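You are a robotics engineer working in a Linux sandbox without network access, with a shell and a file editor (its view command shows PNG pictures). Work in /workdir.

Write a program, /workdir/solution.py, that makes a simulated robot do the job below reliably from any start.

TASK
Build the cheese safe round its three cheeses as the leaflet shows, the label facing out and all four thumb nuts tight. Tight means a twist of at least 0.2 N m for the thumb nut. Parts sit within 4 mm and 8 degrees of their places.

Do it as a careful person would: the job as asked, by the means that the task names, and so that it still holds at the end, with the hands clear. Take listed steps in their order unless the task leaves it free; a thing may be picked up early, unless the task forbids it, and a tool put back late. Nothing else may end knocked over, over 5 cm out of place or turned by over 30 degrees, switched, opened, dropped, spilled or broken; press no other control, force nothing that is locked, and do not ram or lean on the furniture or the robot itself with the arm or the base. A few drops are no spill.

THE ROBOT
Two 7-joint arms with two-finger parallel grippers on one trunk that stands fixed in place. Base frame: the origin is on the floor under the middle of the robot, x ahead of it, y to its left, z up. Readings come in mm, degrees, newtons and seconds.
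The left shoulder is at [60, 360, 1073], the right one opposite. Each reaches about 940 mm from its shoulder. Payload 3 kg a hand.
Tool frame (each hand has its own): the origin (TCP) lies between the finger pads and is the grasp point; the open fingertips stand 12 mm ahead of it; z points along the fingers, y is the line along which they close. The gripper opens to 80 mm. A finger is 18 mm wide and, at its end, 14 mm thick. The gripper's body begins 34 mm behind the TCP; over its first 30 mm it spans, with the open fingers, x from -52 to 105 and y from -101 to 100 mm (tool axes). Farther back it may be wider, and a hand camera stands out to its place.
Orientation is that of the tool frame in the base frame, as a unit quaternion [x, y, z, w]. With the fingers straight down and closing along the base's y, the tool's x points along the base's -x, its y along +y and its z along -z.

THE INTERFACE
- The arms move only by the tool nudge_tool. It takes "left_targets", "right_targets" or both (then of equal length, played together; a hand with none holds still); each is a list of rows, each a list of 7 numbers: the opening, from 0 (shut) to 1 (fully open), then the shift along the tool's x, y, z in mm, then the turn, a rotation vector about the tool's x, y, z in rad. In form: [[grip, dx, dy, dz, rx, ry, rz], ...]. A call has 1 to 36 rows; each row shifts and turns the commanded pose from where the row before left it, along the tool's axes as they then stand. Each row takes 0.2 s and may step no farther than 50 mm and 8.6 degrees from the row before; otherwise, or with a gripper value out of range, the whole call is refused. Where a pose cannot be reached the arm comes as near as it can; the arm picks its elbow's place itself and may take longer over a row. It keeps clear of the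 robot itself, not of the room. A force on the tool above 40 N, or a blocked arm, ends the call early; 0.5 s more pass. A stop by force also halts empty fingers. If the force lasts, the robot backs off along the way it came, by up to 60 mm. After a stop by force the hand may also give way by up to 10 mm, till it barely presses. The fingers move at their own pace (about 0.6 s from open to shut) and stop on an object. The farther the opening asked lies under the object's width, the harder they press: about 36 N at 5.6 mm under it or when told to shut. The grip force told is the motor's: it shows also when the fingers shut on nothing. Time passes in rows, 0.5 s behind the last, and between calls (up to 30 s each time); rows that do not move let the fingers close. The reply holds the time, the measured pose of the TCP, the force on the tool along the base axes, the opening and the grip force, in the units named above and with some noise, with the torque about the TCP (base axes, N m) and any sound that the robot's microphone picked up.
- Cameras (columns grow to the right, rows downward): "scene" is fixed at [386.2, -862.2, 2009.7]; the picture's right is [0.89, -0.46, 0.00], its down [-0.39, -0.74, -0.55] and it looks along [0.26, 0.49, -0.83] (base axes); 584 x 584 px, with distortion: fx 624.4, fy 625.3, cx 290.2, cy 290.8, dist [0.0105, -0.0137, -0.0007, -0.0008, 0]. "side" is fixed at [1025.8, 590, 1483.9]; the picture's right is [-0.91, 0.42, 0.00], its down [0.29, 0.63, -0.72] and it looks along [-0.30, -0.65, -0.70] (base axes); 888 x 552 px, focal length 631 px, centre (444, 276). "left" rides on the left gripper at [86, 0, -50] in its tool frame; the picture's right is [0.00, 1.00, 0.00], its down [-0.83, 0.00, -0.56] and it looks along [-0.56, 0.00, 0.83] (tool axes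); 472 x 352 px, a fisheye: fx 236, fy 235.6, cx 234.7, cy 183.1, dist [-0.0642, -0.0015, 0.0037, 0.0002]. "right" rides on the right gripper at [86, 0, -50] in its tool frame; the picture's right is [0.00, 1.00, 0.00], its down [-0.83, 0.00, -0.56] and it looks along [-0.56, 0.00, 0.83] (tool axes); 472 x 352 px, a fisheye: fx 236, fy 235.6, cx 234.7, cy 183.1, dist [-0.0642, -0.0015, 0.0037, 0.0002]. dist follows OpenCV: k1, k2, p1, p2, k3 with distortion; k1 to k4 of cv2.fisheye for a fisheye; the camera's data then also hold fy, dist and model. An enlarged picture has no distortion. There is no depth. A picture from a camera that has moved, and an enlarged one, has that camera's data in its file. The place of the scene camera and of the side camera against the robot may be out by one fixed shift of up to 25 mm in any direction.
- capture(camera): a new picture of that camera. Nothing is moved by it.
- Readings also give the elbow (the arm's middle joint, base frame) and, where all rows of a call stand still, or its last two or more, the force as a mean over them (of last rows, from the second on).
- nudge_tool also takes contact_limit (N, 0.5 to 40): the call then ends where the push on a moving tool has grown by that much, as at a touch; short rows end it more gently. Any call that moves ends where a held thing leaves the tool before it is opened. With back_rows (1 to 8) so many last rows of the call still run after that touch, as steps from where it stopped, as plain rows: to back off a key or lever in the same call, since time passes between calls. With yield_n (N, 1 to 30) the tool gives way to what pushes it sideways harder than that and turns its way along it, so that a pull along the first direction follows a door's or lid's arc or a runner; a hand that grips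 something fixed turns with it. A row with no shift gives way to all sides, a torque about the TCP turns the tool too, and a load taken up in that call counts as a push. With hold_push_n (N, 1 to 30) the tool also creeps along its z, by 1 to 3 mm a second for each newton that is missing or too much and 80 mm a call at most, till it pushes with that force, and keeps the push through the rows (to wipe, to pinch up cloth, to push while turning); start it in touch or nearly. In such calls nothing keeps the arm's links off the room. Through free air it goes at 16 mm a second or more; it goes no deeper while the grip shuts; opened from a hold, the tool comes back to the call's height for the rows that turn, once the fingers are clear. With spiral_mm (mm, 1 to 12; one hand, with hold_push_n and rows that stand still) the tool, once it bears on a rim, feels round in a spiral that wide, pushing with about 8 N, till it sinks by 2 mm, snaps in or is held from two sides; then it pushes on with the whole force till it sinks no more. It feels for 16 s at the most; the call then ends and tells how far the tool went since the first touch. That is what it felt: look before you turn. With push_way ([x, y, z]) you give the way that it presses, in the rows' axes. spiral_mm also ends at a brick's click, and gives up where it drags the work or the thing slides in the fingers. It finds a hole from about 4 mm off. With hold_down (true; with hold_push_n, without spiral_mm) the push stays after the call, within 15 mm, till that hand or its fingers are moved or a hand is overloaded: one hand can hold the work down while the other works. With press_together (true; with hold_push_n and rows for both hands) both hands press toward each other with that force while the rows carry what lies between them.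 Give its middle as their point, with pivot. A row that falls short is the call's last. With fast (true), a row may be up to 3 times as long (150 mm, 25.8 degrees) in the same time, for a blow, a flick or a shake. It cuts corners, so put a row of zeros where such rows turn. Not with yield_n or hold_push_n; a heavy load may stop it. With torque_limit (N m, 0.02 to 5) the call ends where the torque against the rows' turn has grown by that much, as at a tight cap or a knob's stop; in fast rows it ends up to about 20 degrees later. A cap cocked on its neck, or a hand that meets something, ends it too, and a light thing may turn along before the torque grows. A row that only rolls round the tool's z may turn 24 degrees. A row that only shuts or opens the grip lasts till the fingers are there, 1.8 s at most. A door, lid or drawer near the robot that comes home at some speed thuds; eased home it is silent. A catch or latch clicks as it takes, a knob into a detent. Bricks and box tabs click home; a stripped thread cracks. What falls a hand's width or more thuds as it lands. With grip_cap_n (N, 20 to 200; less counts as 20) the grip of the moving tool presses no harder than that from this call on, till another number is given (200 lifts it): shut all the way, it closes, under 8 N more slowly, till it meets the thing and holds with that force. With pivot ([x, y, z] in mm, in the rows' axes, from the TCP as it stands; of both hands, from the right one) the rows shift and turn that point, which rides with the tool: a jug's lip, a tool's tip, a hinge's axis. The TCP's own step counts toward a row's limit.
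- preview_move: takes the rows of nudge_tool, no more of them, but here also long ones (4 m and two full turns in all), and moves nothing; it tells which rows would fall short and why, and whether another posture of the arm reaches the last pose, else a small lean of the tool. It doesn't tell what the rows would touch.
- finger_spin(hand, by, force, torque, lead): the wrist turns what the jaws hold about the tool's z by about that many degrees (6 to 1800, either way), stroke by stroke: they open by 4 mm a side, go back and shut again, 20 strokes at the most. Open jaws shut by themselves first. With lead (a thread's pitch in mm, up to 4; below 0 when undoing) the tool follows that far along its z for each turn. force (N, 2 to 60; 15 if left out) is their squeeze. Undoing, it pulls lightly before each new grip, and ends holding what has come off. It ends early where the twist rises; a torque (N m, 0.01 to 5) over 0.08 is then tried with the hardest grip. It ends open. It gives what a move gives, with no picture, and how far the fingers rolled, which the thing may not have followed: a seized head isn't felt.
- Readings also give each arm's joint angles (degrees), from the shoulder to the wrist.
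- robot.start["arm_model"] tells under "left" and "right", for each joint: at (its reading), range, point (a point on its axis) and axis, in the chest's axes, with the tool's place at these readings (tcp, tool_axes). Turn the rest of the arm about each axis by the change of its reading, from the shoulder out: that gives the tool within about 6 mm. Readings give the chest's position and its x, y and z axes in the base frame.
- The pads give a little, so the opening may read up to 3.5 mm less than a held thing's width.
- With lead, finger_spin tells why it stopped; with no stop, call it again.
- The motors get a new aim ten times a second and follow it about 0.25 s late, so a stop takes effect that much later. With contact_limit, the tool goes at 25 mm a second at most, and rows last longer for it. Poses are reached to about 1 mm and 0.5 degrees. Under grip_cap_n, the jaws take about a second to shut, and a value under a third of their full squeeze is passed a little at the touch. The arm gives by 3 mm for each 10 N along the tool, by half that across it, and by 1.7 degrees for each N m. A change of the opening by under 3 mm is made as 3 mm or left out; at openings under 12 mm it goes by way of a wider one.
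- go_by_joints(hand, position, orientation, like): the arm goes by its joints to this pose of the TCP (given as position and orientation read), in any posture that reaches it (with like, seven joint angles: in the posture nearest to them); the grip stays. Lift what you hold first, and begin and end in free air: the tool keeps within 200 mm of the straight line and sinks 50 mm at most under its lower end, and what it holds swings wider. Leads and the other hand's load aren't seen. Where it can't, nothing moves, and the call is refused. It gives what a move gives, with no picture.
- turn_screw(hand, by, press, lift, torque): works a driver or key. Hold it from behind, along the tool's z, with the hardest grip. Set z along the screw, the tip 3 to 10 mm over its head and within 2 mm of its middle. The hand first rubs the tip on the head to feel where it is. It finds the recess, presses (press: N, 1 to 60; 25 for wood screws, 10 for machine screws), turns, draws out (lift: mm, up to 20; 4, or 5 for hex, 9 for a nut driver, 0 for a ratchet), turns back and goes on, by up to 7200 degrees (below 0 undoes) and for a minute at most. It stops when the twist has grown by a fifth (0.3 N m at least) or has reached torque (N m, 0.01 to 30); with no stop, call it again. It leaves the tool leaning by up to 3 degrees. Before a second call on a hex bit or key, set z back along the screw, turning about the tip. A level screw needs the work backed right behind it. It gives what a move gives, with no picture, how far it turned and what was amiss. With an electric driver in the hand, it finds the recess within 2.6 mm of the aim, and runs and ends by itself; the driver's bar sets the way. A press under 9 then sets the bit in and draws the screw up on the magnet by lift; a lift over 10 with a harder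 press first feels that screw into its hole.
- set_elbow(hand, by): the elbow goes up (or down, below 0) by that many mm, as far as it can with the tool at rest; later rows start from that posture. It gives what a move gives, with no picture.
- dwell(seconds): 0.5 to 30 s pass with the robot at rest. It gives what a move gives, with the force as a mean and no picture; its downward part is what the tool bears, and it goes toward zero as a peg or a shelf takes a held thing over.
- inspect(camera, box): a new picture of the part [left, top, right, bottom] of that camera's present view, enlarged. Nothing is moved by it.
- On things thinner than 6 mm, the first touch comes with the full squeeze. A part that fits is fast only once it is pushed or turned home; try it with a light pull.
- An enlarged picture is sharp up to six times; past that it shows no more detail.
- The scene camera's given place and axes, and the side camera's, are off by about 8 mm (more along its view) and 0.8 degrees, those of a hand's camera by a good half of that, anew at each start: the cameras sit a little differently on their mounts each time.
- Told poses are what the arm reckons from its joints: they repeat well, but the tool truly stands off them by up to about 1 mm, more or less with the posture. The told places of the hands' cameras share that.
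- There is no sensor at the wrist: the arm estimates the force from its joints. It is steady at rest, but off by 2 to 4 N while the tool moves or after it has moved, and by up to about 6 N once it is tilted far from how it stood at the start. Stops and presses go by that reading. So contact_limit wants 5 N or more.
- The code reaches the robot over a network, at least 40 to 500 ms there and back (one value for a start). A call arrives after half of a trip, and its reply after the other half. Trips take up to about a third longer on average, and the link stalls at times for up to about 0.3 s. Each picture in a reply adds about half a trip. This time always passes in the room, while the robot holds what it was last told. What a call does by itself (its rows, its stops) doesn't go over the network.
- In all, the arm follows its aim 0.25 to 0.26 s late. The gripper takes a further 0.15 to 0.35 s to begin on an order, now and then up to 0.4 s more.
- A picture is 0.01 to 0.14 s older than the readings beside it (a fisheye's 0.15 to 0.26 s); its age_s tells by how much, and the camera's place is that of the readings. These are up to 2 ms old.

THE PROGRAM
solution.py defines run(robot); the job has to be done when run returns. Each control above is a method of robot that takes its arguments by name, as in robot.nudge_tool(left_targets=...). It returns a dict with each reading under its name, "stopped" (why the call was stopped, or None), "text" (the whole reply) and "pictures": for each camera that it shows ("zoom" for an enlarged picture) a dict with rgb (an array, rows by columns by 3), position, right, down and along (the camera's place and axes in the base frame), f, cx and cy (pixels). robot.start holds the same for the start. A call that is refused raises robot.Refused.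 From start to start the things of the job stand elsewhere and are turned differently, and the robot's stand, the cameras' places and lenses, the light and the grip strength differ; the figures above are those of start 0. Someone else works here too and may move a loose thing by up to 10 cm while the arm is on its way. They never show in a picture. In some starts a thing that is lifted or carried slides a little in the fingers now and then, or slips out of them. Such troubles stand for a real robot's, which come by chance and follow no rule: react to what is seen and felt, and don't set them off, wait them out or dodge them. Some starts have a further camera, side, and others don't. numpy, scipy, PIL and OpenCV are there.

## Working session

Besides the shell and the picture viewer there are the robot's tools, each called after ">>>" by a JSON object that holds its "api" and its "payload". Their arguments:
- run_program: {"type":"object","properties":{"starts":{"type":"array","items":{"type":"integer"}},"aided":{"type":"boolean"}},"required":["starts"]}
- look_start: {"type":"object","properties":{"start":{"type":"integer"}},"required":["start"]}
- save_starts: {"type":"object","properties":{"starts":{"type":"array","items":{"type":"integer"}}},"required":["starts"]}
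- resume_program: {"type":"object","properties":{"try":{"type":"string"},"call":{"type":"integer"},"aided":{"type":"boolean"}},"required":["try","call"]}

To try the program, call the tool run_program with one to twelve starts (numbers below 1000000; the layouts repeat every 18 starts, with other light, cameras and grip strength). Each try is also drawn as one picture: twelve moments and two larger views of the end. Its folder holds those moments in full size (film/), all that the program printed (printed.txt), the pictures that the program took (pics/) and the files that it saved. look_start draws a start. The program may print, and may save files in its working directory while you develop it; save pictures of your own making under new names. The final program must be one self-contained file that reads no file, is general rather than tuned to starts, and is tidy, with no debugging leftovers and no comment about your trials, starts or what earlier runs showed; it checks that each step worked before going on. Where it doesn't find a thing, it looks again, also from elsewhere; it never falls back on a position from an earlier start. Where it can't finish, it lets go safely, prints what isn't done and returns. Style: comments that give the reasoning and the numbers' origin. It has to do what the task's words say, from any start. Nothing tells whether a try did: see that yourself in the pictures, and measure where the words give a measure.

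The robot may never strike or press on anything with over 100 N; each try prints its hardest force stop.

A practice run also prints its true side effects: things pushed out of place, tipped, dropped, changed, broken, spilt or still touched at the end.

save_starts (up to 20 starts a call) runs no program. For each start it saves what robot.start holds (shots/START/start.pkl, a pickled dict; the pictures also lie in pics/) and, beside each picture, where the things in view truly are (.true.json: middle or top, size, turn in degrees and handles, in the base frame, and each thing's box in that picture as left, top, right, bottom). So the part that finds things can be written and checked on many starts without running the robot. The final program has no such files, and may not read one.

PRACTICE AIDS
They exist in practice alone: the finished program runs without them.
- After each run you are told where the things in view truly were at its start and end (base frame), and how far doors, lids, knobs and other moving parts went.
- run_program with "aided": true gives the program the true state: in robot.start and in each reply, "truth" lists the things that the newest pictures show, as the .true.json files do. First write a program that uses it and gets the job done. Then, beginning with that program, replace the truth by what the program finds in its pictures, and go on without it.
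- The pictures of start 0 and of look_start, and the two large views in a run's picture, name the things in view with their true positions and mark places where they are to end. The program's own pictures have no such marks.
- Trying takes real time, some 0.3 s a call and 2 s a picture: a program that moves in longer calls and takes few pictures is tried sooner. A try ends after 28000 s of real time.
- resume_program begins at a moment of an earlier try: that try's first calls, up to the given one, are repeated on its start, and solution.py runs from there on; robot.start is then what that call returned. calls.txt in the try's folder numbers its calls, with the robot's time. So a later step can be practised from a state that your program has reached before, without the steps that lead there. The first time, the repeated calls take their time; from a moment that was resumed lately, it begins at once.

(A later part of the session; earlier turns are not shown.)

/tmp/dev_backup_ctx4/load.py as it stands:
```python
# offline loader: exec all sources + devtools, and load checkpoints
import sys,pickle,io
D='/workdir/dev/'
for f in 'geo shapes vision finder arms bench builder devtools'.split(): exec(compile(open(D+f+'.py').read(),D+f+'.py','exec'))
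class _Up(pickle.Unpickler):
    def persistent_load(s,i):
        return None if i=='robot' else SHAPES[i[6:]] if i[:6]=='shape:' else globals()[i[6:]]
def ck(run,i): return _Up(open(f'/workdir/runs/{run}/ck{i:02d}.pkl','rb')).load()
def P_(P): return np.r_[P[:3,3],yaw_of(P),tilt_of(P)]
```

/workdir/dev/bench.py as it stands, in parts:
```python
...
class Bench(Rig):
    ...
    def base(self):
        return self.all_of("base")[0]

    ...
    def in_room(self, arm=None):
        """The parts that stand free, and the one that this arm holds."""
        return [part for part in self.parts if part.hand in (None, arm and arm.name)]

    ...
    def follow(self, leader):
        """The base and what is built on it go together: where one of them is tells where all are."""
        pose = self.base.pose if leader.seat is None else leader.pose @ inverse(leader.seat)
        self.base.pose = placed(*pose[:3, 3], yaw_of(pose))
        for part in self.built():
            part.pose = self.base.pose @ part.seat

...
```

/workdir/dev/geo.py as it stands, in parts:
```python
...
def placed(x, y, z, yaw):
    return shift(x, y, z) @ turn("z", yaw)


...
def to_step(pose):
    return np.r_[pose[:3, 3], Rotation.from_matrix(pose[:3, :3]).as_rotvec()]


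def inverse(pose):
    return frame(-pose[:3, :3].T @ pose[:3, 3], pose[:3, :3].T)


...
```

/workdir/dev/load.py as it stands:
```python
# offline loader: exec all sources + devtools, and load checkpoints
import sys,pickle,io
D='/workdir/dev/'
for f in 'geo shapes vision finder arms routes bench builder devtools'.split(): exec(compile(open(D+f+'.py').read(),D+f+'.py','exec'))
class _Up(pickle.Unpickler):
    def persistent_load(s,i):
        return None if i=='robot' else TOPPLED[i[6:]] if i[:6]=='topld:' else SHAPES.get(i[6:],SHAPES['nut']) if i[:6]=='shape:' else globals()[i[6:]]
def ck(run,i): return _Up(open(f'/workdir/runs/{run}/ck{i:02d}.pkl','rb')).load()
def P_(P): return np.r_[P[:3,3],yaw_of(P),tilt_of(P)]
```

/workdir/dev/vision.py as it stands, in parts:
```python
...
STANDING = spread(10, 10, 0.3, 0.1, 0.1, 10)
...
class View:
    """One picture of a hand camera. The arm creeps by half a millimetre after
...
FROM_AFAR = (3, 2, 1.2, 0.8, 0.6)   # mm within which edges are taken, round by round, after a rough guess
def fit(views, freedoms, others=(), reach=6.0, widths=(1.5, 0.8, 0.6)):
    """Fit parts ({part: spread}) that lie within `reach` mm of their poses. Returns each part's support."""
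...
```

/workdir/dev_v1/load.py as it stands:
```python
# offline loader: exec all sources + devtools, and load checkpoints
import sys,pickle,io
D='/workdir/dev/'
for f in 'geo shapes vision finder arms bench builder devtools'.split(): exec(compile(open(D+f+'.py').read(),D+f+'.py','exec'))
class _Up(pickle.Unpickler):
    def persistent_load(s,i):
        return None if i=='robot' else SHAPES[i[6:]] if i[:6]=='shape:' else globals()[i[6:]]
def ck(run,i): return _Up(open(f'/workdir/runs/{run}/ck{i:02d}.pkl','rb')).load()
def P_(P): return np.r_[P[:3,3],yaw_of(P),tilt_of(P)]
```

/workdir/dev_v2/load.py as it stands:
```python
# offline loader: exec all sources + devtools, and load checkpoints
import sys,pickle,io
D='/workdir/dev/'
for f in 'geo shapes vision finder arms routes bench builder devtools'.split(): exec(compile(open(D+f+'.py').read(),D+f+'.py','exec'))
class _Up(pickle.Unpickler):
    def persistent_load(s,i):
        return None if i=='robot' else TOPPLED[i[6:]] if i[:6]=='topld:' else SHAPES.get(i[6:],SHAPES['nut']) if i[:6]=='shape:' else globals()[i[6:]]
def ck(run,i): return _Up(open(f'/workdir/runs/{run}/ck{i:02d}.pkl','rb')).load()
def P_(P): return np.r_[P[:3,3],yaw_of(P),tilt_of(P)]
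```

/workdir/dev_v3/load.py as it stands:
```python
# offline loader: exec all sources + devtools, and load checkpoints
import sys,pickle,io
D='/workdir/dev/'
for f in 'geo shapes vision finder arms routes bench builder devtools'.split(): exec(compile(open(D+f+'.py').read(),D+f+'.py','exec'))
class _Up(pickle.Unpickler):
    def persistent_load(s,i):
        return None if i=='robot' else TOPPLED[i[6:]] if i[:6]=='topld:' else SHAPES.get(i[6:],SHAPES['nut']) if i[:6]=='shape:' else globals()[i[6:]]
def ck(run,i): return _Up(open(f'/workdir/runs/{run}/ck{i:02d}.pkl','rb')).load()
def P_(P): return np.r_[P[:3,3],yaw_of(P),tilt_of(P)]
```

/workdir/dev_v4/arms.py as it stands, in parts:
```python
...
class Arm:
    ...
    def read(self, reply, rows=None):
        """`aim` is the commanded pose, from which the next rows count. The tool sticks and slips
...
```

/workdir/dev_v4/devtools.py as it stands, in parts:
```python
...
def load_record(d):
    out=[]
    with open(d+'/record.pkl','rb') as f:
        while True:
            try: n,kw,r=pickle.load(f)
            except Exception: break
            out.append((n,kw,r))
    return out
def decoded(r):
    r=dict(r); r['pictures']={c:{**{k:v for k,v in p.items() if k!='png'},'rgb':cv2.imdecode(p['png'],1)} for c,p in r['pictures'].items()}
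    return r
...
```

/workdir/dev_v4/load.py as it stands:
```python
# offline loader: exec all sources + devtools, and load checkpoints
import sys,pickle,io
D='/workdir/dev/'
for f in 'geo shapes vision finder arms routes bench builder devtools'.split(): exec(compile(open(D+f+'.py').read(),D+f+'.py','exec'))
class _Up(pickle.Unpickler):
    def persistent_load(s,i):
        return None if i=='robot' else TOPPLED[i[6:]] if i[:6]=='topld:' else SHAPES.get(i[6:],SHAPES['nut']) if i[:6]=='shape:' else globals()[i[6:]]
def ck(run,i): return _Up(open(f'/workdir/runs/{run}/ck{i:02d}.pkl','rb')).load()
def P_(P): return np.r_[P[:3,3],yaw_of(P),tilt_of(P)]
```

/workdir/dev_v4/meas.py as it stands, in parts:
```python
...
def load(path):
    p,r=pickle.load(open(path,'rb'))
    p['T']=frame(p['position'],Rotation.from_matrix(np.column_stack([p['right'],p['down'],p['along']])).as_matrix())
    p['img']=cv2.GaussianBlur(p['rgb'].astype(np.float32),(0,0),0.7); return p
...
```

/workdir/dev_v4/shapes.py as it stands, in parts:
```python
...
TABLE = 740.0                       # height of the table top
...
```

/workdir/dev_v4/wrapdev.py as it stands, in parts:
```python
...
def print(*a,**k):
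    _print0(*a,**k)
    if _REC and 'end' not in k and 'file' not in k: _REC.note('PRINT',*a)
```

```bash
cd /workdir; cat dev/lg; cat /tmp/p.sh; grep -n "=====\|MISHAP\|Starting\|INJECT" runs/019_start44/log.txt | cut -c1-170 | head -40
```

```text
#!/bin/bash
# lg RUN from to [width]
awk "/===== $2 /{p=1} /===== $3 /{p=0} p" /workdir/runs/$1/log.txt | grep '^\[' | sed 's/{.contact_limit.: \([0-9]*\).0}/CL\1/; s/stopped nudge_tool.*as was asked.*/STOP/; s/ M\[[^]]*\]//g; s/  */ /g' | cut -c1-${4:-150}
p () 
{ 
    grep '^\[' runs/$1/log.txt | awk -v a=$2 -v b=$3 '{n=substr($1,2)+0; if(n>=a&&n<=b)print}' | sed 's/{.contact_limit.: \([0-9]*\).0}/CL\1/; s/stopped nudge_tool.*as was asked.*/STOP/; s/  */ /g' | cut -c1-${4:-170}
}
1:[0 0] ===== 0 look round
22:[20 25] ===== 1 clear the roof out of the way
37:[34 63] ===== 2 bring the base within reach
47:[43 80] ===== 3 rack
66:[61 112] ===== 4 slide the base to the work place
77:[71 130] ===== 5 goat cheese
92:[85 154] ===== 6 ashed cheese
93:[85 154] INJECT base belief [ 668.94 -454.64  740.12  -90.32    0.  ]
102:[97 183] INJECT base found [ 669.43 -455.06  740.28  -90.2     0.  ]
121:[114 213] ===== 7 washed cheese
139:[131 241] ===== 8 post 1
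160:[151 291] ===== 9 post 2
185:[175 341] PRINT Starting the step again: the post doesn't sit right.
221:[209 402] PRINT Starting the step again: the post sticks on its way down.
239:[223 422] PRINT Starting the step again: the post sticks on its way down.
```

```bash
cd /workdir; source /tmp/p.sh; p 019_start44 160 270 150 | sed 's/ M\[[^]]*\]//g'; ls runs/019_start44/ov | tail -50 | tr '\n' ' '
```

```text
[160 313] hold post sup 0.95 d(tool) [-0.42 0.28 -0.27 0.21 0.08 -0.01] at [ -0.53 -0.17 120.75 -0.01 -0.33 180. ]
[161 315] play r2 [ 741.1 -359.8 1040.3 360.23 -0. -0.34] w26.0 g23.9 F[-2.1 0.6 -1.8] 
[162 315] fit base sup 0.86 d [ 0.38 -0.59 0.46 0.03 0.07 -0.01] at [ 669.36 -455.41 740.46 -90.15 0.08]
[163 317] play r2 [ 739.8 -360.9 1029.8 360.23 -0. -0.34] w26.0 g24.2 F[-0.6 0.1 -0.7] 
[164 320] play r7 [ 740.1 -360. 1021.2 359.66 0. -0.23] w26.0 g24.0 F[-1. -0.2 -1. ] CL6 
[165 326] play r28 [ 740.1 -360.2 885.6 359.66 0. -0.23] w26.0 g23.6 F[-1.3 1.2 -2.5] CL7 
[166 328] STOP
[166 328] play r10 [ 739.7 -360.2 880.9 359.66 -0.11 -0.23] w26.0 g23.9 F[-1.5 1.9 -0.9] CL6 
[167 332] play r13 [ 740.5 -360.7 880. 359.89 0.34 0.11] w26.0 g23.8 F[-2.3 1.8 -3.5] 
[168 334] play r6 [ 739.9 -360. 875.1 360. -0.34 -0.46] w26.0 g23.9 F[-0.6 0.2 -0.3] CL6 
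[169 335] play r1 [ 739.7 -359.8 873.2 360. -0.34 -0.46] w39.0 g0.0 F[-1.1 0.8 -1.3] 
[170 337] play r3 [ 739.9 -359.9 918.1 360. -0.34 -0.46] w39.0 g0.0 F[-1.6 0. -0.6] 
[171 337] fit post sup 0.95 d [ 3.29 0.2 -1.23 -0.11 -0.59 -0.01] at [ 736.31 -360.78 753.23 179.84 0.6 ]
[172 337] fit base sup 0.82 d [-0.07 0.32 0.63 0.03 -0.06 -0. ] at [ 669.68 -455.34 740.63 -90.15 0.07]
[173 341] play r8 [ 739.5 -359.6 1028.5 309.84 0.05 -0.1 ] w39.0 g0.2 F[-0.5 0.9 -1.2] 
[174 341] fit post sup 0.91 d [ 2.34 -0.67 -3.66 0.01 0.01 0.05] at [ 737.59 -359.85 750.97 179.9 0.01]
[175 341] fit base sup 0.85 d [-0.35 0.28 0.73 0.11 0.15 0. ] at [ 669.96 -454.99 740.73 -90.15 0.18]
[175 341] PRINT Starting the step again: the post doesn't sit right.
[176 343] play l2 [ 639.8 469.8 1019.9 180.34 0.11 -0. ] w80.0 g0.2 F[ 0.3 0.2 -0.6] r2 [ 739.6 -359.7 1028.4 309.84 0.05 -0.1 ] w
[177 348] play l11 [627.2 240.4 906.4 102.34 -0.14 0.18] w39.2 g0.0 F[-0.1 -0.4 -0.4] r18 [ 630.1 -540.7 1021. 180.11 0.11 0.34] w
[178 348] fit post sup 0.96 d [ 0.48 0.04 -0.3 -0.01 -0.04 -1.25] at [627.48 240.78 739.39 11.12 0.05]
[179 350] play l1 [627.3 241.1 886.6 101.28 -0.07 0.09] w39.2 g0.0 F[0.7 1. 0.1] 
[180 352] play l7 [627.3 241.1 861.8 101.03 0.15 -0.18] w39.2 g0.2 F[0.2 1.1 0.3] CL7 
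[181 353] play l1 [627.4 241.1 861.3 101.03 0.15 -0.18] w26.0 g24.1 F[0.6 1. 0.8] 
[182 354] play l2 [627.2 241.1 885.2 101.03 0.15 -0.18] w26.0 g24.1 F[ 1.7 -0.1 -1. ] 
[184 359] play l15 [739.5 20.5 882. 119.9 0.2 0.11] w26.0 g24.0 F[ 1.2 0.6 -1.1] 
[185 359] hold post sup 0.92 d(tool) [-0.45 0.45 -0.93 0.18 0. 0.03] at [ -1.08 0.06 120.98 0.02 -0.26 90.03]
[186 362] play l1 [739.8 20.7 866.8 119.9 -0.24 -0.27] w26.0 g23.8 F[1.4 0. 0.1] 
[187 364] play l5 [739.1 20.6 861.2 119.9 0.78 -0.21] w26.0 g23.8 F[0.7 1.5 3. ] CL7 
[188 365] play l1 [738.8 20.5 859.8 119.9 0.29 -0.5 ] w39.0 g0.1 F[ 0.7 0. -0.5] 
[189 367] play l3 [738.7 20.1 905.5 119.9 0.29 -0.5 ] w39.0 g0.1 F[ 0.4 -0.1 -0.1] 
[190 367] fit post sup 0.99 d [ 0.09 1.36 -0.42 -0.01 -0. -0.77] at [739.4 21.23 739.58 29.23 0.01]
[191 371] play r14 [739.3 22.3 906.1 209.18 0.05 -0.25] w39.0 g0.1 F[-0.8 1.1 -3.6] l12 [ 638.6 470.4 1019.2 180.23 0. 0.23] w39.
[192 371] fit post sup 0.98 d [-0.31 0.73 0.08 -0.02 0.01 0.39] at [738.77 21.71 739.66 29.62 0.03]
[193 373] play r1 [738.8 20.4 887.9 209.55 -0.08 0.14] w39.0 g0.0 F[-1.4 0.2 -3.1] 
[194 375] play r7 [739.3 21.5 862.1 209.55 -0.22 0.06] w39.0 g0.1 F[-1.3 -0.3 -2.4] CL7 
[195 377] play r1 [739.3 21.5 862.3 209.55 -0.25 -0.05] w26.0 g23.7 F[-1.6 0. -2.2] 
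[196 378] play r2 [739.4 21.6 885.6 209.55 -0.11 0.03] w26.0 g24.2 F[-2.2 2.1 -4.3] 
[198 388] play r38 [ 741. -359.5 1057.4 359.66 -0.34 -0.12] w26.0 g24.0 F[-1.2 0.8 -1.9] 
[199 388] hold post sup 0.95 d(tool) [-0.37 0.24 -0.03 0.21 -0.06 -0.02] at [ 0.39 -0.21 122.61 0.32 -0.33 179.99]
[200 390] play r2 [ 739.9 -359.9 1043.5 359.66 -0.34 -0.12] w26.0 g23.7 F[-0.8 -1. -1.9] 
[201 390] fit base sup 0.88 d [ 0.63 -0.68 0.52 0.07 0.03 0.01] at [ 669.28 -455.62 740.52 -90.14 0.08]
[202 392] play r2 [ 739.9 -361. 1032.2 360.23 -0.34 -0.11] w26.0 g24.0 F[-0.8 1.2 -2.8] 
[203 394] play r8 [ 739.6 -360.5 1023.1 359.66 -0.34 -0.34] w26.0 g24.2 F[-2.5 0. -2.3] CL6 
[204 396] STOP
[204 396] play r28 [ 739.9 -360.3 1006.5 359.77 -0.34 -0.57] w26.0 g24.3 F[-1.9 0. -1.9] CL7 
[205 397] play r1 [ 739.7 -360.4 1009.2 359.77 -0.46 -0.46] w26.0 g24.2 F[-2.1 -0.4 -2.6] 
[206 398] STOP
[206 398] play r26 [ 740.5 -360.2 1006.5 359.77 -0.34 -0.57] w26.0 g24.1 F[-2.4 0.5 -2.5] CL7 
[207 400] play r1 [ 739.5 -360.3 1009.5 359.77 -0.46 -0.57] w26.0 g24.0 F[-2.2 -0.6 -3.3] 
[208 401] STOP
[208 401] play r26 [ 740. -360.3 1006.3 359.77 -0.34 -0.57] w26.0 g24.4 F[-2.2 0.9 -2. ] CL7 
[209 402] play r1 [ 740.1 -360.3 1009.1 359.77 -0.46 -0.57] w26.0 g23.6 F[-1.6 0.7 -2.7] 
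[209 402] PRINT Starting the step again: the post sticks on its way down.
[210 404] play l2 [ 638.7 469.9 1019.1 180.23 0. 0.23] w39.0 g0.0 F[ 0. 1.4 -0.2] r2 [ 740.1 -360.3 1009.1 359.77 -0.46 -0.57] w26
[211 406] play r8 [ 739.9 -361.4 1044. 359.65 -0.46 -0.57] w26.0 g23.6 F[-1.9 -0.2 -3.3] CL12 
[212 407] play r2 [ 739.4 -360.5 1057.7 359.66 0.23 -0.23] w26.0 g24.1 F[-2.7 1.1 -1.6] 
[213 407] hold post sup 0.93 d(tool) [-0.32 0. -0.19 0.09 -0.01 -0.03] at [ 0.04 -0.39 122.42 0.3 -0.47 179.96]
[214 409] play r2 [ 740.2 -360.7 1042.1 360.23 -0.34 -0.11] w26.0 g24.1 F[-1.5 0.6 -2. ] 
[215 409] fit base sup 0.85 d [-0.17 -0.13 0.57 0.05 0.11 -0.02] at [ 669.14 -455.45 740.57 -90.15 0.12]
[216 411] play r2 [ 738.9 -360.6 1032.3 359.77 0.23 -0.23] w26.0 g23.8 F[-2.4 -0.3 -2.9] 
[217 413] play r8 [ 739.7 -360.5 1023.1 359.77 -0.34 -0.12] w26.0 g23.7 F[-1.6 0.4 -1.7] CL6 
[218 415] STOP
[218 415] play r28 [ 740.3 -361.1 1006.3 359.66 -0.34 -0.12] w26.0 g23.6 F[-1.2 -1.3 -1. ] CL7 
[219 416] play r1 [ 740. -360.9 1009. 359.77 -0.34 -0.12] w26.0 g24.3 F[-1.7 -2.1 -2.3] 
[220 418] STOP
[220 418] play r26 [ 740.5 -361.1 1006.1 359.66 -0.34 -0.12] w26.0 g23.8 F[-1.3 -1.5 -1.7] CL7 
[221 419] play r1 [ 739.4 -361.1 1008.9 359.66 -0.34 -0.12] w26.0 g23.9 F[-1.3 -1.4 -3.3] 
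[222 420] STOP
[222 420] play r25 [ 740. -360.7 1005.9 359.66 -0.34 -0.12] w26.0 g24.7 F[-0.6 -1. -2.6] CL7 
[223 422] play r1 [ 739.8 -360.8 1008.9 359.77 -0.34 -0.12] w26.0 g23.8 F[-1.2 -1.2 -3.5] 
[223 422] PRINT Starting the step again: the post sticks on its way down.
[224 423] play l2 [ 638.8 469.9 1019.1 180.23 0. 0.23] w39.0 g0.2 F[ 0.4 0.8 -0.4] r2 [ 739.8 -360.8 1008.8 359.66 -0.34 -0.12] w2
[225 426] play r9 [ 739.9 -360.6 1044.4 359.77 -0.34 -0.12] w26.0 g23.6 F[-2.1 0.9 -1.9] CL12 
[226 429] play r12 [ 705.3 -489.7 1070.4 316.57 0.19 -0.17] w26.0 g23.9 F[-3.7 1.2 -2.1] 
[228 434] play r16 [ 629.3 -484.8 1069.7 216.22 0.25 0.04] w26.0 g24.2 F[-3.5 -0.3 -4.2] 
[230 438] play r16 [ 648.3 -410.6 1069.7 116.24 -0.06 0.1 ] w26.0 g24.0 F[-1.3 -1.6 -3.7] 
[231 438] make_out wide base sup 0.16 middle [ 664.36 -454.94 848.17] yaw -89 tilt 20 up [ 0. -0.34 0.94]
[231 438] make_out wide base sup 0.20 middle [ 671.07 -617.48 851.71] yaw -179 tilt 19 up [0. 0.33 0.95]
[231 438] make_out wide base sup 0.16 middle [ 585.76 -481.34 859.89] yaw 121 tilt 20 up [-0.34 0.02 0.94]
[231 438] make_out wide base sup 0.29 middle [ 568.51 -565.19 989.12] yaw 122 tilt 0 up [-0. 0. 1.]
[231 438] make_out wide base sup 0.21 middle [ 575.33 -622.16 868.01] yaw 127 tilt 21 up [ 0.37 -0.01 0.93]
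[231 438] make_out wide base sup 0.00 middle [ 682.14 -346.45 823. ] yaw 34 tilt 0 up [0. 0. 1.]
[231 438] make_out wide base sup 0.07 middle [ 755.44 -530.95 840.2 ] yaw 53 tilt 5 up [-0.09 0.01 1. ]
[231 438] make_out wide base sup 0.17 middle [ 732.11 -551.31 982.97] yaw 98 tilt 0 up [-0. 0. 1.]
[232 473] play l8 [ 589.7 249.8 1080.3 179.89 -0.11 0.23] w80.0 g0.1 F[-0.2 0.5 -0.3] r17 [ 609.6 -259.4 1140.5 179.66 0. -0.23] w26.
[235 479] play l9 [ 659.5 -19.8 1018.9 180. -0. 0. ] w80.0 g0.1 F[1. 0.9 0.1] r17 [ 740.5 -329.7 1070. 110.36 -0.44 -0.17] w26.0 g24.
[238 484] play l14 [ 719.3 89.6 1009.4 90.16 0.16 0.16] w80.0 g0.1 F[-0.2 -0.5 -0.8] r15 [ 680.3 -479.9 1070. 180. 0.23 -0.23] w26.0
[241 490] play l8 [ 720.7 330.5 1010.6 109.95 0.12 0.23] w80.0 g0.0 F[-0.7 0.6 0.6] r17 [ 759.6 -330.1 1070.1 269.51 0.16 0.32] w26
[243 490] make_out wide base sup 0.17 middle [ 664.83 -458.33 849.67] yaw -88 tilt 19 up [ 0.01 -0.33 0.94]
[243 490] make_out wide base sup 0.00 middle [ 676. -681. 823.] yaw 0 tilt 0 up [0. 0. 1.]
[243 490] make_out wide base sup 0.27 middle [ 665.72 -587.53 988.75] yaw 168 tilt 0 up [0. 0. 1.]
[243 490] make_out wide base sup 0.14 middle [ 686.92 -595.78 848.12] yaw 171 tilt 20 up [0.03 0.34 0.94]
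[243 490] make_out wide base sup 0.12 middle [ 766.95 -702.02 867.27] yaw 127 tilt 19 up [ 0.33 -0.05 0.94]
[244 522] play r13 [ 705.4 -490.4 1070.1 316.31 -0.11 -0.04] w26.0 g24.6 F[ 0.2 0.9 -2.9] l10 [ 639.8 470.1 1020. 180. -0.11 0. ] w80
[246 526] play r16 [ 629.5 -484.6 1069.8 216. -0.25 -0.04] w26.0 g23.6 F[-0.8 0.1 -2. ] 
[248 531] play r16 [ 647. -411. 1070.2 116.5 0.04 0.16] w26.0 g24.1 F[-3. -0.6 -4. ] 
[249 531] make_out wide base sup 0.00 middle [ 669.14 -455.45 823.57] yaw -90 tilt 0 up [0. 0. 1.]
[249 531] make_out wide base sup 0.18 middle [ 669.58 -614.48 861.85] yaw 179 tilt 20 up [-0. 0.35 0.94]
[249 531] make_out wide base sup 0.18 middle [ 588.84 -514.84 835.37] yaw 129 tilt 10 up [-0. 0.17 0.99]
[249 531] make_out wide base sup 0.30 middle [ 572.55 -572.74 983.05] yaw 125 tilt 0 up [-0. 0. 1.]
[249 531] make_out wide base sup 0.00 middle [ 685.14 -349.45 823. ] yaw 32 tilt 0 up [0. 0. 1.]
[249 531] make_out wide base sup 0.06 middle [ 747.72 -511.1 858.85] yaw 59 tilt 21 up [-0.35 -0. 0.94]
[249 531] make_out wide base sup 0.19 middle [ 749.9 -524.01 982.77] yaw 48 tilt 0 up [ 0. -0. 1.]
[250 566] play l7 [ 581.9 289.8 1079.4 199.81 -0.25 -0.07] w80.0 g0.0 F[ 0.2 1. -0.2] r19 [ 602. -219.8 1140.1 199.92 0.17 0.32] w26
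[253 572] play l9 [ 652.6 20. 1020.3 200.04 0.13 0.09] w80.0 g0.0 F[0. 0.2 0.1] r17 [ 732. -290.3 1069.3 130.35 0.26 -0.01] w26.0 g
[256 577] play l14 [ 712. 129.7 1011.3 110.11 0.09 0.07] w80.0 g0.0 F[ 1.8 0.4 -0.4] r15 [ 672.2 -439.8 1069.6 199.7 0.02 0.11] w26.
[259 582] play l8 [ 712.1 369.5 1009.8 129.95 -0.46 -0.09] w80.0 g0.1 F[ 0.1 0.7 -0.1] r17 [ 751. -289.9 1070.2 289.79 -0.07 0.09] 
[261 582] make_out wide base sup 0.00 middle [ 670. -456. 823.] yaw 92 tilt 0 up [0. 0. 1.]
[261 582] make_out wide base sup 0.00 middle [ 679. -681. 823.] yaw 0 tilt 0 up [0. 0. 1.]
[261 582] make_out wide base sup 0.22 middle [ 679.48 -643.49 989.09] yaw 10 tilt 0 up [ 0. -0. 1.]
[261 582] make_out wide base sup 0.15 middle [ 651.4 -570.45 838.16] yaw 82 tilt 8 up [-0.14 -0.05 0.99]
[261 582] make_out wide base sup 0.17 middle [ 571.08 -586.84 859.1 ] yaw 130 tilt 20 up [-0.34 0.04 0.94]
[261 582] EXC Traceback (most recent call last):
[261 582] PRINT 
[262 615] play l2 [ 712. 369.5 1009.8 129.95 -0.46 -0.09] w80.0 g0.0 F[0.1 1. 0. ] r2 [ 751. -289.9 1070. 290.36 -0.07 0.09] w26.0 
[263 617] play l8 [ 640.1 470. 1020.4 180.11 0.46 -0. ] w80.0 g0.0 F[ 0.6 -0.1 0.2] 
[264 624] play r30 [739.6 20.2 897.5 210.27 0.02 -0.36] w26.0 g23.5 F[-0.6 1.6 -3.7] 
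[265 629] STOP
[265 629] play r24 [739.3 20.5 862.2 209.8 0.05 -0.25] w26.0 g24.0 F[-1.7 -1.1 -0.4] CL7 
[266 631] play r1 [739.3 20.5 862.1 209.8 -0.25 -0.05] w39.0 g0.0 F[-1.8 -0.3 -0.6] 
[267 632] play r3 [739.1 20. 907.2 209.8 -0.25 -0.05] w39.0 g0.0 F[-0.4 0.3 -2.3] 
[268 636] play r14 [ 629.6 -540.8 1018.1 180.11 -0.11 -0.11] w39.0 g0.1 F[-2.4 0.8 -2.6] 
0022_roof.jpg 0029_hold_roof.jpg 0034_roof.jpg 0036_base.jpg 0043_base.jpg 0045_rack.jpg 0051_hold_rack.jpg 0052_base.jpg 0054_hold_rack.jpg 0055_base.jpg 0058_hold_rack.jpg 0061_rack.jpg 0063_rack.jpg 0071_base.jpg 0073_goat.jpg 0079_hold_goat.jpg 0080_base.jpg 0085_goat.jpg 0097_found_base.jpg 0099_ashed.jpg 0105_hold_ashed.jpg 0106_base.jpg 0108_hold_ashed.jpg 0109_base.jpg 0114_ashed.jpg 0116_washed.jpg 0122_hold_washed.jpg 0123_base.jpg 0125_hold_washed.jpg 0126_base.jpg 0131_washed.jpg 0133_post.jpg 0140_hold_post.jpg 0142_base.jpg 0151_post.jpg 0153_post.jpg 0160_hold_post.jpg 0162_base.jpg 0171_post.jpg 0172_base.jpg 0174_post.jpg 0175_base.jpg 0178_post.jpg 0185_hold_post.jpg 0190_post.jpg 0192_post.jpg 0199_hold_post.jpg 0201_base.jpg 0213_hold_post.jpg 0215_base.jpg 
```

```bash
cd /workdir; cat > /tmp/st.py <<'EOF'
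import re,glob,numpy as np,collections
S=collections.defaultdict(list)
for f in sorted(glob.glob('/workdir/runs/01[5-9]_start*/log.txt')):
    L=open(f).read().split('\n'); last=None
    for i,l in enumerate(L):
        if '=====' in l or 'Starting the step' in l:
            if last and 'look round' not in l: S[last[0]].append((last[1],last[2],f[14:26],last[3],'Starting' in l))
            last=None
        m=re.match(r'\[(\d+) \d+\] +fit ([a-z ]+) sup (\S+) d \[([^\]]*)\]',l)
        if m and m.group(2) not in('base','post top','rod end'):
            if last and last[0]==m.group(2) and int(m.group(1))-last[3]<=4 and not any('g2' in x or 'g3' in x for x in L[last[4]:i] if ' play ' in x): continue
            last=(m.group(2),float(m.group(3)),np.array(m.group(4).split(),float),int(m.group(1)),i)
for k,v in S.items():
    d=np.array([x[1] for x in v]); n=np.linalg.norm(d[:,:3],axis=1)
    print(k,len(v),'dist pct',np.percentile(n,[50,90,97,100]).round(1),'z',np.percentile(d[:,2],[0,5,50,95,100]).round(1),'sup',np.percentile([x[0] for x in v],[0,5,50]).round(2))
    for x,m in zip(v,n):
        if m>2.8 and not (x[4] and m>8): print('    ',x[2],x[3],x[0],x[1],'RESTART' if x[4] else '')
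EOF
python3 /tmp/st.py | head -70
```

```text
long panel  80 dist pct [ 2.   5.9  7.6 20.4] z [-1.  -0.3  0.   1.2  1.7] sup [0.08 0.15 0.67]
     016_start24/ 224 0.77 [ 4.64 -0.83 -0.13 -0.   -0.1  -0.87] RESTART
     017_start30/ 1961 0.72 [-4.64 -0.25  1.47 -0.01  0.14  0.03] RESTART
     017_start31/ 241 0.8 [-3.1   2.06 -0.05  0.33  0.37  0.12] RESTART
     017_start35/ 181 0.92 [-4.55  1.76  0.04 -0.03 -0.04 -1.35] RESTART
     017_start36/ 19 0.61 [-3.   -1.54 -0.06  0.13 -0.13  1.08] 
     018_start38/ 237 0.74 [ 5.98 -0.14 -0.01 -0.09 -0.32 -0.22] RESTART
     018_start40/ 308 0.73 [-5.1   1.88 -0.93  0.51  0.42  0.39] RESTART
     018_start42/ 20 0.61 [-2.8  -1.67  0.24  0.06 -0.17  1.17] 
     018_start42/ 357 0.68 [-4.91  1.22  0.64  0.68  0.53  0.09] RESTART
     019_start30/ 18 0.14 [-0.38  4.12 -0.34 -0.01  0.03  0.85] 
     019_start38/ 240 0.73 [ 5.94  0.25  1.71 -0.08 -0.22 -0.19] RESTART
     019_start40/ 18 0.15 [-7.81  0.52 -0.12 -0.04  0.   -0.03] 
     019_start40/ 259 0.71 [-5.75  0.47 -1.04 -0.43  0.64  0.46] RESTART
     019_start42/ 20 0.13 [ 5.67 -2.33 -0.02 -0.02  0.06  2.25] 
     019_start42/ 386 0.7 [-5.44  1.21  0.33  0.6   0.58  0.1 ] RESTART
     019_start43/ 18 0.26 [ 5.24 -3.01 -0.13 -0.02  0.04 -3.35] 
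     019_start49/ 17 0.23 [ 9.27 -1.63 -0.29  0.03 -0.02 -7.2 ] 
     019_start50/ 20 0.08 [ 1.06  3.57  0.09  0.01 -0.03 -0.5 ] 
     019_start50/ 248 0.76 [-5.38 -0.67  0.88  0.09 -0.01 -0.2 ] RESTART
     019_start51/ 249 0.72 [ 7.24  0.69  0.65 -0.2   0.65 -0.1 ] RESTART
     019_start51/ 436 0.82 [-1.37 -2.78  0.96 -0.47  0.03  0.03] 
roof  79 dist pct [0.8 1.8 4.  6.7] z [-0.6 -0.5 -0.1  0.3  0.6] sup [0.09 0.34 0.93]
     017_start28/ 20 0.12 [-1.2  -3.32  0.03  0.    0.01 -1.86] RESTART
     017_start33/ 28 0.09 [ 0.38 -4.26 -0.18 -0.   -0.    0.09] RESTART
     019_start41/ 29 0.35 [-0.21  6.66 -0.14 -0.   -0.04 -0.54] RESTART
     019_start50/ 28 0.1 [ 0.63  4.68 -0.02 -0.    0.    0.36] RESTART
rack  49 dist pct [0.9 1.3 1.7 4.4] z [-0.8 -0.4  0.1  0.8  1. ] sup [0.13 0.89 0.94]
     016_start20/ 36 0.13 [-0.41 -4.42  0.04  0.    0.01  6.5 ] RESTART
base  72 dist pct [2.2 3.9 5.7 7.7] z [-1.1 -0.7  0.   0.6  1. ] sup [0.24 0.47 0.87]
     017_start29/ 59 0.85 [-1.11  3.62 -0.34 -0.06 -0.11 -0.84] 
     017_start30/ 69 0.39 [ 1.72  3.06 -0.06 -0.01  0.06 -3.94] 
     017_start33/ 92 0.82 [-1.23  3.12  0.19 -0.04 -0.   -1.4 ] 
     017_start37/ 113 0.46 [-0.13  4.98 -0.01 -0.05 -0.04 -1.46] 
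     018_start38/ 61 0.88 [-0.65  3.18 -0.06 -0.07 -0.08 -0.7 ] 
     018_start39/ 41 0.9 [ 3.42  0.52 -0.23  0.   -0.01  0.22] 
     018_start41/ 88 0.88 [-0.63  2.9   0.37 -0.04 -0.06 -0.65] 
     018_start44/ 71 0.24 [ 3.52  2.8   0.    0.07 -0.03 -0.87] 
     018_start44/ 119 0.33 [-4.15  6.43 -0.13 -0.01 -0.01 -2.49] RESTART
     018_start46/ 84 0.86 [ 2.24  2.07  0.65  0.01 -0.01 -0.41] 
     018_start47/ 103 0.88 [-0.24  4.51 -0.42 -0.06 -0.14 -0.86] 
     019_start29/ 59 0.89 [-0.22  3.95 -0.   -0.01 -0.08 -0.97] 
     019_start30/ 72 0.86 [-0.63  2.82 -0.1  -0.03 -0.04 -0.62] 
     019_start40/ 60 0.5 [-0.07  5.72  0.25  0.02 -0.04 -0.16] RESTART
     019_start40/ 83 0.84 [ 1.88  2.68  0.24  0.09 -0.03 -0.48] 
     019_start51/ 68 0.47 [ 2.97  5.2  -0.75  0.03  0.03 -1.16] RESTART
     019_start51/ 91 0.89 [ 1.33  5.02 -1.11 -0.12 -0.16 -0.82] 
goat cheese  41 dist pct [0.7 1.5 1.6 3.4] z [-0.2 -0.2 -0.   0.1  0.2] sup [0.2  0.94 1.  ]
     018_start45/ 135 0.96 [-0.4  -3.39 -0.   -0.01  0.   -0.  ] 
ashed cheese  37 dist pct [2.3 3.1 3.1 3.2] z [-0.   0.   0.2  0.3  0.4] sup [0.66 0.69 0.77]
     016_start18/ 138 0.83 [-2.5   1.59  0.07 -0.   -0.01  0.  ] 
     017_start26/ 105 0.72 [-2.58  1.63  0.24 -0.   -0.01  0.  ] 
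     017_start32/ 116 0.72 [-2.96  1.31  0.17  0.01 -0.01 -0.  ] 
     017_start33/ 146 0.77 [-2.55  1.51  0.06 -0.01 -0.01 -0.  ] 
     018_start38/ 92 0.69 [-2.53  1.3   0.18  0.01 -0.01  0.  ] 
     018_start39/ 97 0.73 [-2.8   0.88  0.29 -0.   -0.01 -0.  ] 
     018_start40/ 125 0.69 [-2.64  1.11  0.18  0.01 -0.01  0.  ] 
     018_start42/ 168 0.79 [ 2.88 -0.33  0.21 -0.    0.01 -0.  ] 
     018_start43/ 91 0.82 [-3.07 -0.31  0.31 -0.   -0.02 -0.  ] 
     018_start47/ 134 0.87 [-2.12  1.83  0.14 -0.02 -0.01  0.  ] 
     018_start48/ 103 0.71 [-2.87  1.08  0.24 -0.01 -0.01 -0.  ] 
     019_start43/ 91 0.75 [-3.01 -0.85  0.17  0.01 -0.   -0.  ] 
washed cheese  56 dist pct [0.9 1.7 2.2 6.4] z [-0.5 -0.3 -0.1  0.1  0.1] sup [0.11 0.91 0.98]
     017_start30/ 151 0.11 [ 6.41  0.53  0.    0.    0.   -0.94] RESTART
nut  41 dist pct [1.3 2.1 2.7 3.2] z [0.  0.  0.1 0.2 0.6] sup [0.02 0.1  0.93]
     016_start25/ 442 0.92 [ 2.9   1.45  0.13 -0.   -0.   -0.  ] 
labelled panel  14 dist pct [2.7 5.  5.2 5.4] z [-0.4 -0.4  0.1  1.1  1.3] sup [0.58 0.61 0.73]
     015_start2/l 64 0.84 [-3.95 -0.82  0.12 -0.05  0.09 -0.16] 
     017_start27/ 367 0.72 [ 2.95 -1.06 -0.29 -0.06  0.18  0.49] 
     018_start41/ 575 0.77 [-4.76 -0.5   0.65 -0.04  0.33  0.05] RESTART
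```

```bash
cd /workdir; python3 -c "
from PIL import Image
ims=[Image.open('runs/019_start44/ov/'+n) for n in ('0171_post.jpg','0174_post.jpg')]
W=sum(i.width for i in ims);H=max(i.height for i in ims);o=Image.new('RGB',(W,H));x=0
for i in ims:o.paste(i,(x,0));x+=i.width
o.save('/tmp/a.png');print(o.size)"
```

```text
(944, 472)
```

View /tmp/a.png

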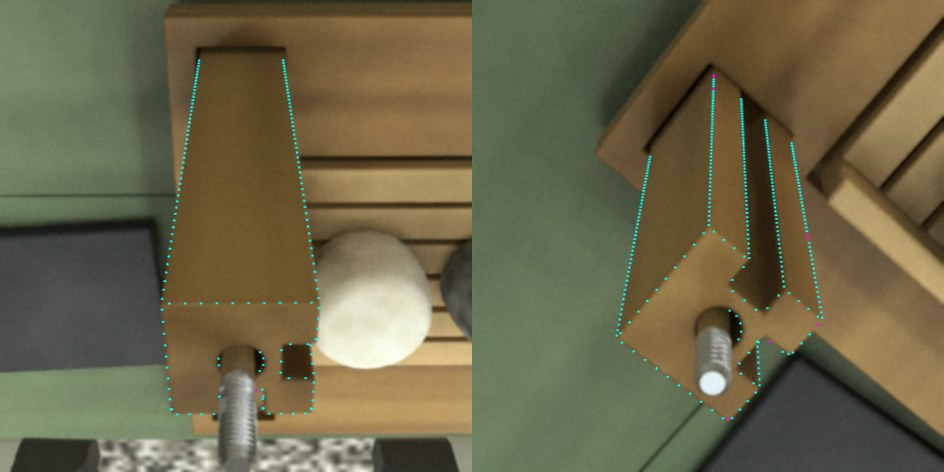

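```bash
cd /workdir; ls runs/019_start43 | grep -v "^ck" | tr '\n' ' '; python3 /tmp/st.py | grep -A12 "^post"; source /tmp/p.sh; p 019_start43 74 91 170 | grep -v " play "
```

```text
post  171 dist pct [1.2 2.2 2.7 3.3] z [-1.5 -1.4 -0.5  0.1  2.4] sup [0.8  0.9  0.97]
     018_start42/ 264 0.96 [ 0.99  2.74 -1.39  0.47 -0.07 -0.23] 
     018_start46/ 230 0.92 [ 0.03 -2.97 -1.37 -0.77  0.07  0.19] 
     019_start39/ 186 0.96 [-0.24  2.76 -1.13  0.73 -0.12  0.2 ] 
     019_start42/ 338 0.97 [ 0.26  2.73 -1.27  0.5  -0.11 -0.16] 
post top  17 dist pct [1.3 1.6 1.6 1.6] z [-0.1 -0.1 -0.   0.   0.1] sup [0.94 0.98 0.99]
rod end  7 dist pct [1.4 1.9 1.9 1.9] z [ 0.  0.  0. -0.  0.] sup [1. 1. 1.]
[77 125] fit goat cheese sup 1.00 d [ 0.7 -0.7 0.03 -0. 0. 0. ] at [ 675.42 -394.67 764.61 -91.76 0. ]
[77 125] ===== 6 ashed cheese
[79 129] fit ashed cheese sup 0.79 d [-0.17 1.23 0.01 0. 0. -0. ] at [ 629.97 -262.25 748.05 -95.39 0. ]
[85 140] hold ashed cheese sup 0.95 d(tool) [ 1.23 -0.16 -1.26 0. -0.74 -0. ] at [ 0.52 -0.16 16.58 -0.12 -0.9 15. ]
[86 140] fit base sup 0.90 d [ 0.18 0.13 -0.05 -0.1 0.07 0.13] at [ 674.67 -446.15 739.95 -91.63 0.12]
[91 147] fit ashed cheese sup 0.75 d [-3.01 -0.85 0.17 0.01 -0. -0. ] at [ 673.9 -443.11 764.92 -91.63 0.01]
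[91 147] ===== 7 washed cheese
```

```bash
cd /workdir; cat > /tmp/tb.py <<'EOF'
exec(open('/workdir/dev/load.py').read())
import re
for run,n in (('019_start40',60),('019_start51',68),('018_start44',119),('018_start44',71),('017_start37',113),('017_start30',69)):
    L=open(f'runs/{run}/log.txt').read().split('\n'); step=0
    for l in L:
        if '=====' in l: step=int(l.split('=====')[1].split()[0])
        m=re.match(r'\[%d \d+\] +fit base +sup (\S+) d \[([^\]]*)\] at \[([^\]]*)\]'%n,l)
        if m: break
    b=ck(run,step); R=load_record('runs/'+run); i=n if R[n][0]=='inspect' else n-1
    h=R[i][1]['camera']; last=next(r for _,_,r in R[i::-1] if not isinstance(r,str) and 'left_position' in r)
    v=View(list(decoded(R[i][2])['pictures'].values())[0],getattr(b,h).camera,last[h+'_gripper_width'])
    at=np.array(m.group(3).split(),float); d=np.array(m.group(2).split(),float)
    start=placed(*at[:2],TABLE,at[3])@inverse(placed(d[0],d[1],0,d[5])); out=[]
    for reach,w in ((6,(1.5,.8,.6)),(14,FROM_AFAR),(24,FROM_AFAR)):
        b.base.pose=start; b.follow(b.base); s=fit([v],{b.base:STANDING},b.in_room(),reach,w)[b.base]
        out.append('%.2f %s'%(s,to_step(inverse(start)@b.base.pose)[[0,1,5]]*(1,1,57.3)))
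    print(run,step,m.group(1),out)
EOF
python3 /tmp/tb.py
```

```text
019_start40 4 0.50 ['0.50 [-0.07  5.72 -0.16]', '0.82 [-0.08 14.02 -0.22]', '0.81 [-0.07 14.01 -0.21]']
019_start51 4 0.47 ['0.47 [ 2.98  5.2  -1.15]', '0.88 [ 2.82 14.28 -0.97]', '0.89 [ 2.82 14.28 -0.97]']
018_start44 5 0.33 ['0.31 [-4.05  6.38 -2.53]', '0.83 [-24.09  10.22   0.11]', '0.83 [-24.12  10.22   0.11]']
018_start44 4 0.24 ['0.24 [ 3.49  2.84 -0.87]', '0.37 [ 0.72 -3.03 -6.23]', '0.76 [ 3.99 22.14 -6.53]']
017_start37 4 0.46 ['0.45 [-0.13  4.96 -1.45]', '0.86 [ 0.33 15.44 -1.6 ]', '0.86 [ 0.33 15.44 -1.6 ]']
017_start30 4 0.39 ['0.44 [ 1.53  3.35 -4.12]', '0.54 [ 1.83 11.89 -4.8 ]', '0.85 [ 2.72 19.63 -4.52]']
```

```bash
cd /workdir; source /tmp/p.sh; grep -n "=====\|Starting\|INJECT" runs/019_start30/log.txt | cut -c1-170 | sed -n 13,40p; p 019_start30 372 412 190 | sed 's/ M\[[^]]*\]//g'
```

```text
229:[211 441] ===== 11 post 4
263:[244 509] ===== 12 long panel
302:[287 597] ===== 13 short panel
322:[310 645] PRINT Starting the step again: stopped in row 6 (right hand): the held thing left the tool; the commanded pose is now the measured one.
399:[399 873] PRINT Starting the step again: left hand out of reach, approached as far as the arm can.
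403:[401 877] PRINT Starting the step again: stopped in row 2 (left hand): the force on the tool passed its limit at 47 N (the readings are from after the stop) (hand on 
461:[474 1052] ===== 14 short panel
499:[515 1132] ===== 15 labelled panel
551:[566 1221] ===== 16 roof
570:[584 1260] ===== 17 nut 1
589:[603 1299] ===== 18 nut 2
608:[622 1340] ===== 19 nut 3
611:[624 1346] PRINT Starting the step again: the nut isn't where it was.
624:[650 1410] PRINT Starting the step again: the right arm finds no way.
658:[687 1493] ===== 20 nut 4
[372 804] play r1 [ 719.3 -279.6 754.9 90. -0.16 -0.32] w38.3 g0.1 F[-2.3 0.6 0.9] 
[373 806] play r3 [ 719.6 -279.9 799.2 90. -0.16 -0.32] w38.3 g0.1 F[-0.8 0. 2.1] 
[374 806] fit nut sup 0.98 d [ 0.56 0.07 0.12 -0. 0. -0. ] at [ 719.93 -279.44 740.12 90. 0. ]
[375 814] play r32 [620.8 129.4 801.5 299.9 -0.24 -0.27] w38.3 g0.1 F[-2. 0.9 -1.6] 
[376 814] fit nut sup 0.94 d [1.29 1.5 0.13 0. 0. 0. ] at [621.3 130.25 739.93 0. 0. ]
[377 816] play r1 [622.4 130.7 775.9 299.74 0.14 0.21] w38.3 g0.1 F[-1.5 0.4 1.1] 
[378 818] play r6 [621.5 130.4 755.1 299.74 -0.3 -0.17] w38.3 g0.1 F[-1.5 -0.7 2. ] CL7 
[379 820] play r1 [621.6 130.4 755.1 299.74 -0.3 -0.17] w24.2 g25.8 F[-1.2 -0.6 2. ] 
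[380 821] play r1 [621.1 129.9 770.1 299.74 -0.3 -0.17] w24.2 g25.9 F[-1.9 1.8 -1.5] 
[382 828] play r24 [ 619.1 -195.8 783.2 240.26 -0.35 0.07] w24.2 g25.7 F[-1.7 1.9 -0.6] 
[383 828] hold nut sup 0.95 d(tool) [ 0. -0.04 -0.73 0. -0. 0. ] at [ 0.06 -0.04 14.44 0. 0.3 0. ]
[384 830] play r1 [ 617.7 -194.8 767.5 240.26 -0.35 0.07] w24.2 g25.8 F[-0.6 0.6 1.5] 
[385 832] STOP
[385 832] play r4 [ 617.7 -195.1 763.1 240.41 -0.26 0.02] w24.2 g26.4 F[-0.3 -0.3 0.9] CL7 
[386 834] play r1 [ 617.7 -195.1 763.1 240.41 -0.26 0.02] w38.3 g0.0 F[-0.3 -0.5 1.2] 
[387 835] play r3 [ 617.1 -195.5 807.8 240.41 -0.26 0.02] w38.3 g0.0 F[-3. 0.1 -0.3] 
[388 835] fit nut sup 0.84 d [-0.84 0.69 0.11 -0. 0. 0. ] at [ 618.29 -194.87 747.83 -120. 0. ]
[389 838] play r4 [ 738. -160.5 794.9 261.89 0.16 0.01] w79.9 g0.1 F[-2.4 2.1 0.4] 
[390 840] play r8 [ 737.8 -160.3 767.8 261.89 0.09 -0.08] w79.9 g0.0 F[-0.9 -0.2 0.7] CL7 
[391 844] STOP
[391 844] play r19 [ 738.2 -160.3 758.9 262.46 0.16 0.01] w79.9 g0.1 F[-1.1 -0.7 1.7] CL7 
[394 862] play r75 [601. 161.9 758.7 321.93 0.11 0.04] w79.2 g0.1 F[ 3.5 4.7 12. ] {'hold_push_n': 12, 'push_way': [-0.0028226012140585943, 0.0001860396264404319, 0.999995
[395 864] play r2 [598.8 158.3 789.4 321.93 0.11 0.04] w79.9 g0.1 F[-1.9 1.9 0.6] 
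[396 865] play l2 [ 639.8 469.9 1019.9 179.77 0.11 0.11] w19.4 g0.1 F[ 1.6 -1.7 -1.5] r2 [598.5 158.8 789.8 322.08 0.11 0.04] w79.9 g0.3 F[-2.4 2.2 1.1] 
[397 866] play l2 [ 639.8 469.9 1019.9 179.77 0.11 0.11] w19.4 g0.0 F[ 1.4 -1.5 -1.5] 
[399 873] play l9 [ 603.9 303.9 1053.1 198.56 -0.34 5.75] w79.4 g0.2 F[ 1.5 8.7 28.8] r25 [596.9 150.1 961.3 321.57 -0.25 -2.76] w79.9 g0.0 F[ -1.8 -9.1 -29. ] M[-0.76 0.
[399 873] PRINT Starting the step again: left hand out of reach, approached as far as the arm can.
[400 874] play l2 [ 603.8 304. 1053. 198.56 -0.34 5.75] w79.4 g0.1 F[ 1.4 8.6 28.6] r2 [596.8 150.2 961.3 321.67 -0.26 -2.76] w79.9 g0.1 F[ -1.8 -9.1 -28.9] M[-0.75 0.51 
[401 877] stopped nudge_tool stopped in row 2 (left hand): the force on the tool passed its limit at 47 N (the readings are from after the 
[401 877] play l6 [ 605.5 280.4 1041.8 201.25 -0.09 7.6 ] w79.4 g0.1 F[ 4.1 2.5 -1. ] r20 [594.8 128.5 952.7 317.68 0.76 -4.5 ] w79.9 g0.0 F[-0.9 5.9 1.2] M[-0.42 -0.13 0
[401 877] PRINT Starting the step again: stopped in row 2 (left hand): the force on the tool passed its limit at 47 N (the readings are from after the stop) (hand on the other arm); the comm
[402 878] play l2 [ 604.4 280.8 1044.7 200.46 -0.85 5.63] w79.4 g0.1 F[ 0.8 -0.6 -1.7] r2 [594.3 126.8 953.2 317.52 0.33 -3.69] w79.9 g0.1 F[-0.5 0.1 0.2] M[ 0.07 -0.07 0
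[403 881] play l6 [ 641.7 469.7 1024.8 179.66 -0.11 -0.69] w79.4 g0.0 F[ 0.9 -0.7 -0.6] 
[405 890] play l9 [ 560.1 133. 1010.2 214.91 0.03 0.11] w79.4 g0.0 F[ 1.4 -1.1 -2.2] r19 [ 627.8 -542.1 1015.1 179.66 0.35 -0.57] w79.9 g0.0 F[-0.8 1.8 -0.1] M[-0.11 -0.04 
[407 894] play l14 [ 580.2 206.9 1010.7 114.91 -0.1 -0.06] w79.4 g0.1 F[ 0.7 -1.3 -1.9] 
[409 898] play l14 [ 649. 174.8 1009.8 14.59 -0.36 -0.07] w79.4 g0.1 F[ 1.3 -1.1 -1.9] 
[410 898] make_out wide short panel sup 0.72 middle [600.3 160.67 743.31] yaw 141 tilt 90 up [-0. 1. -0.]
[411 907] play l4 [648.4 173.5 895.8 14.7 0.14 0.21] w79.4 g0.0 F[ 0.8 -1. -2.8] 
```

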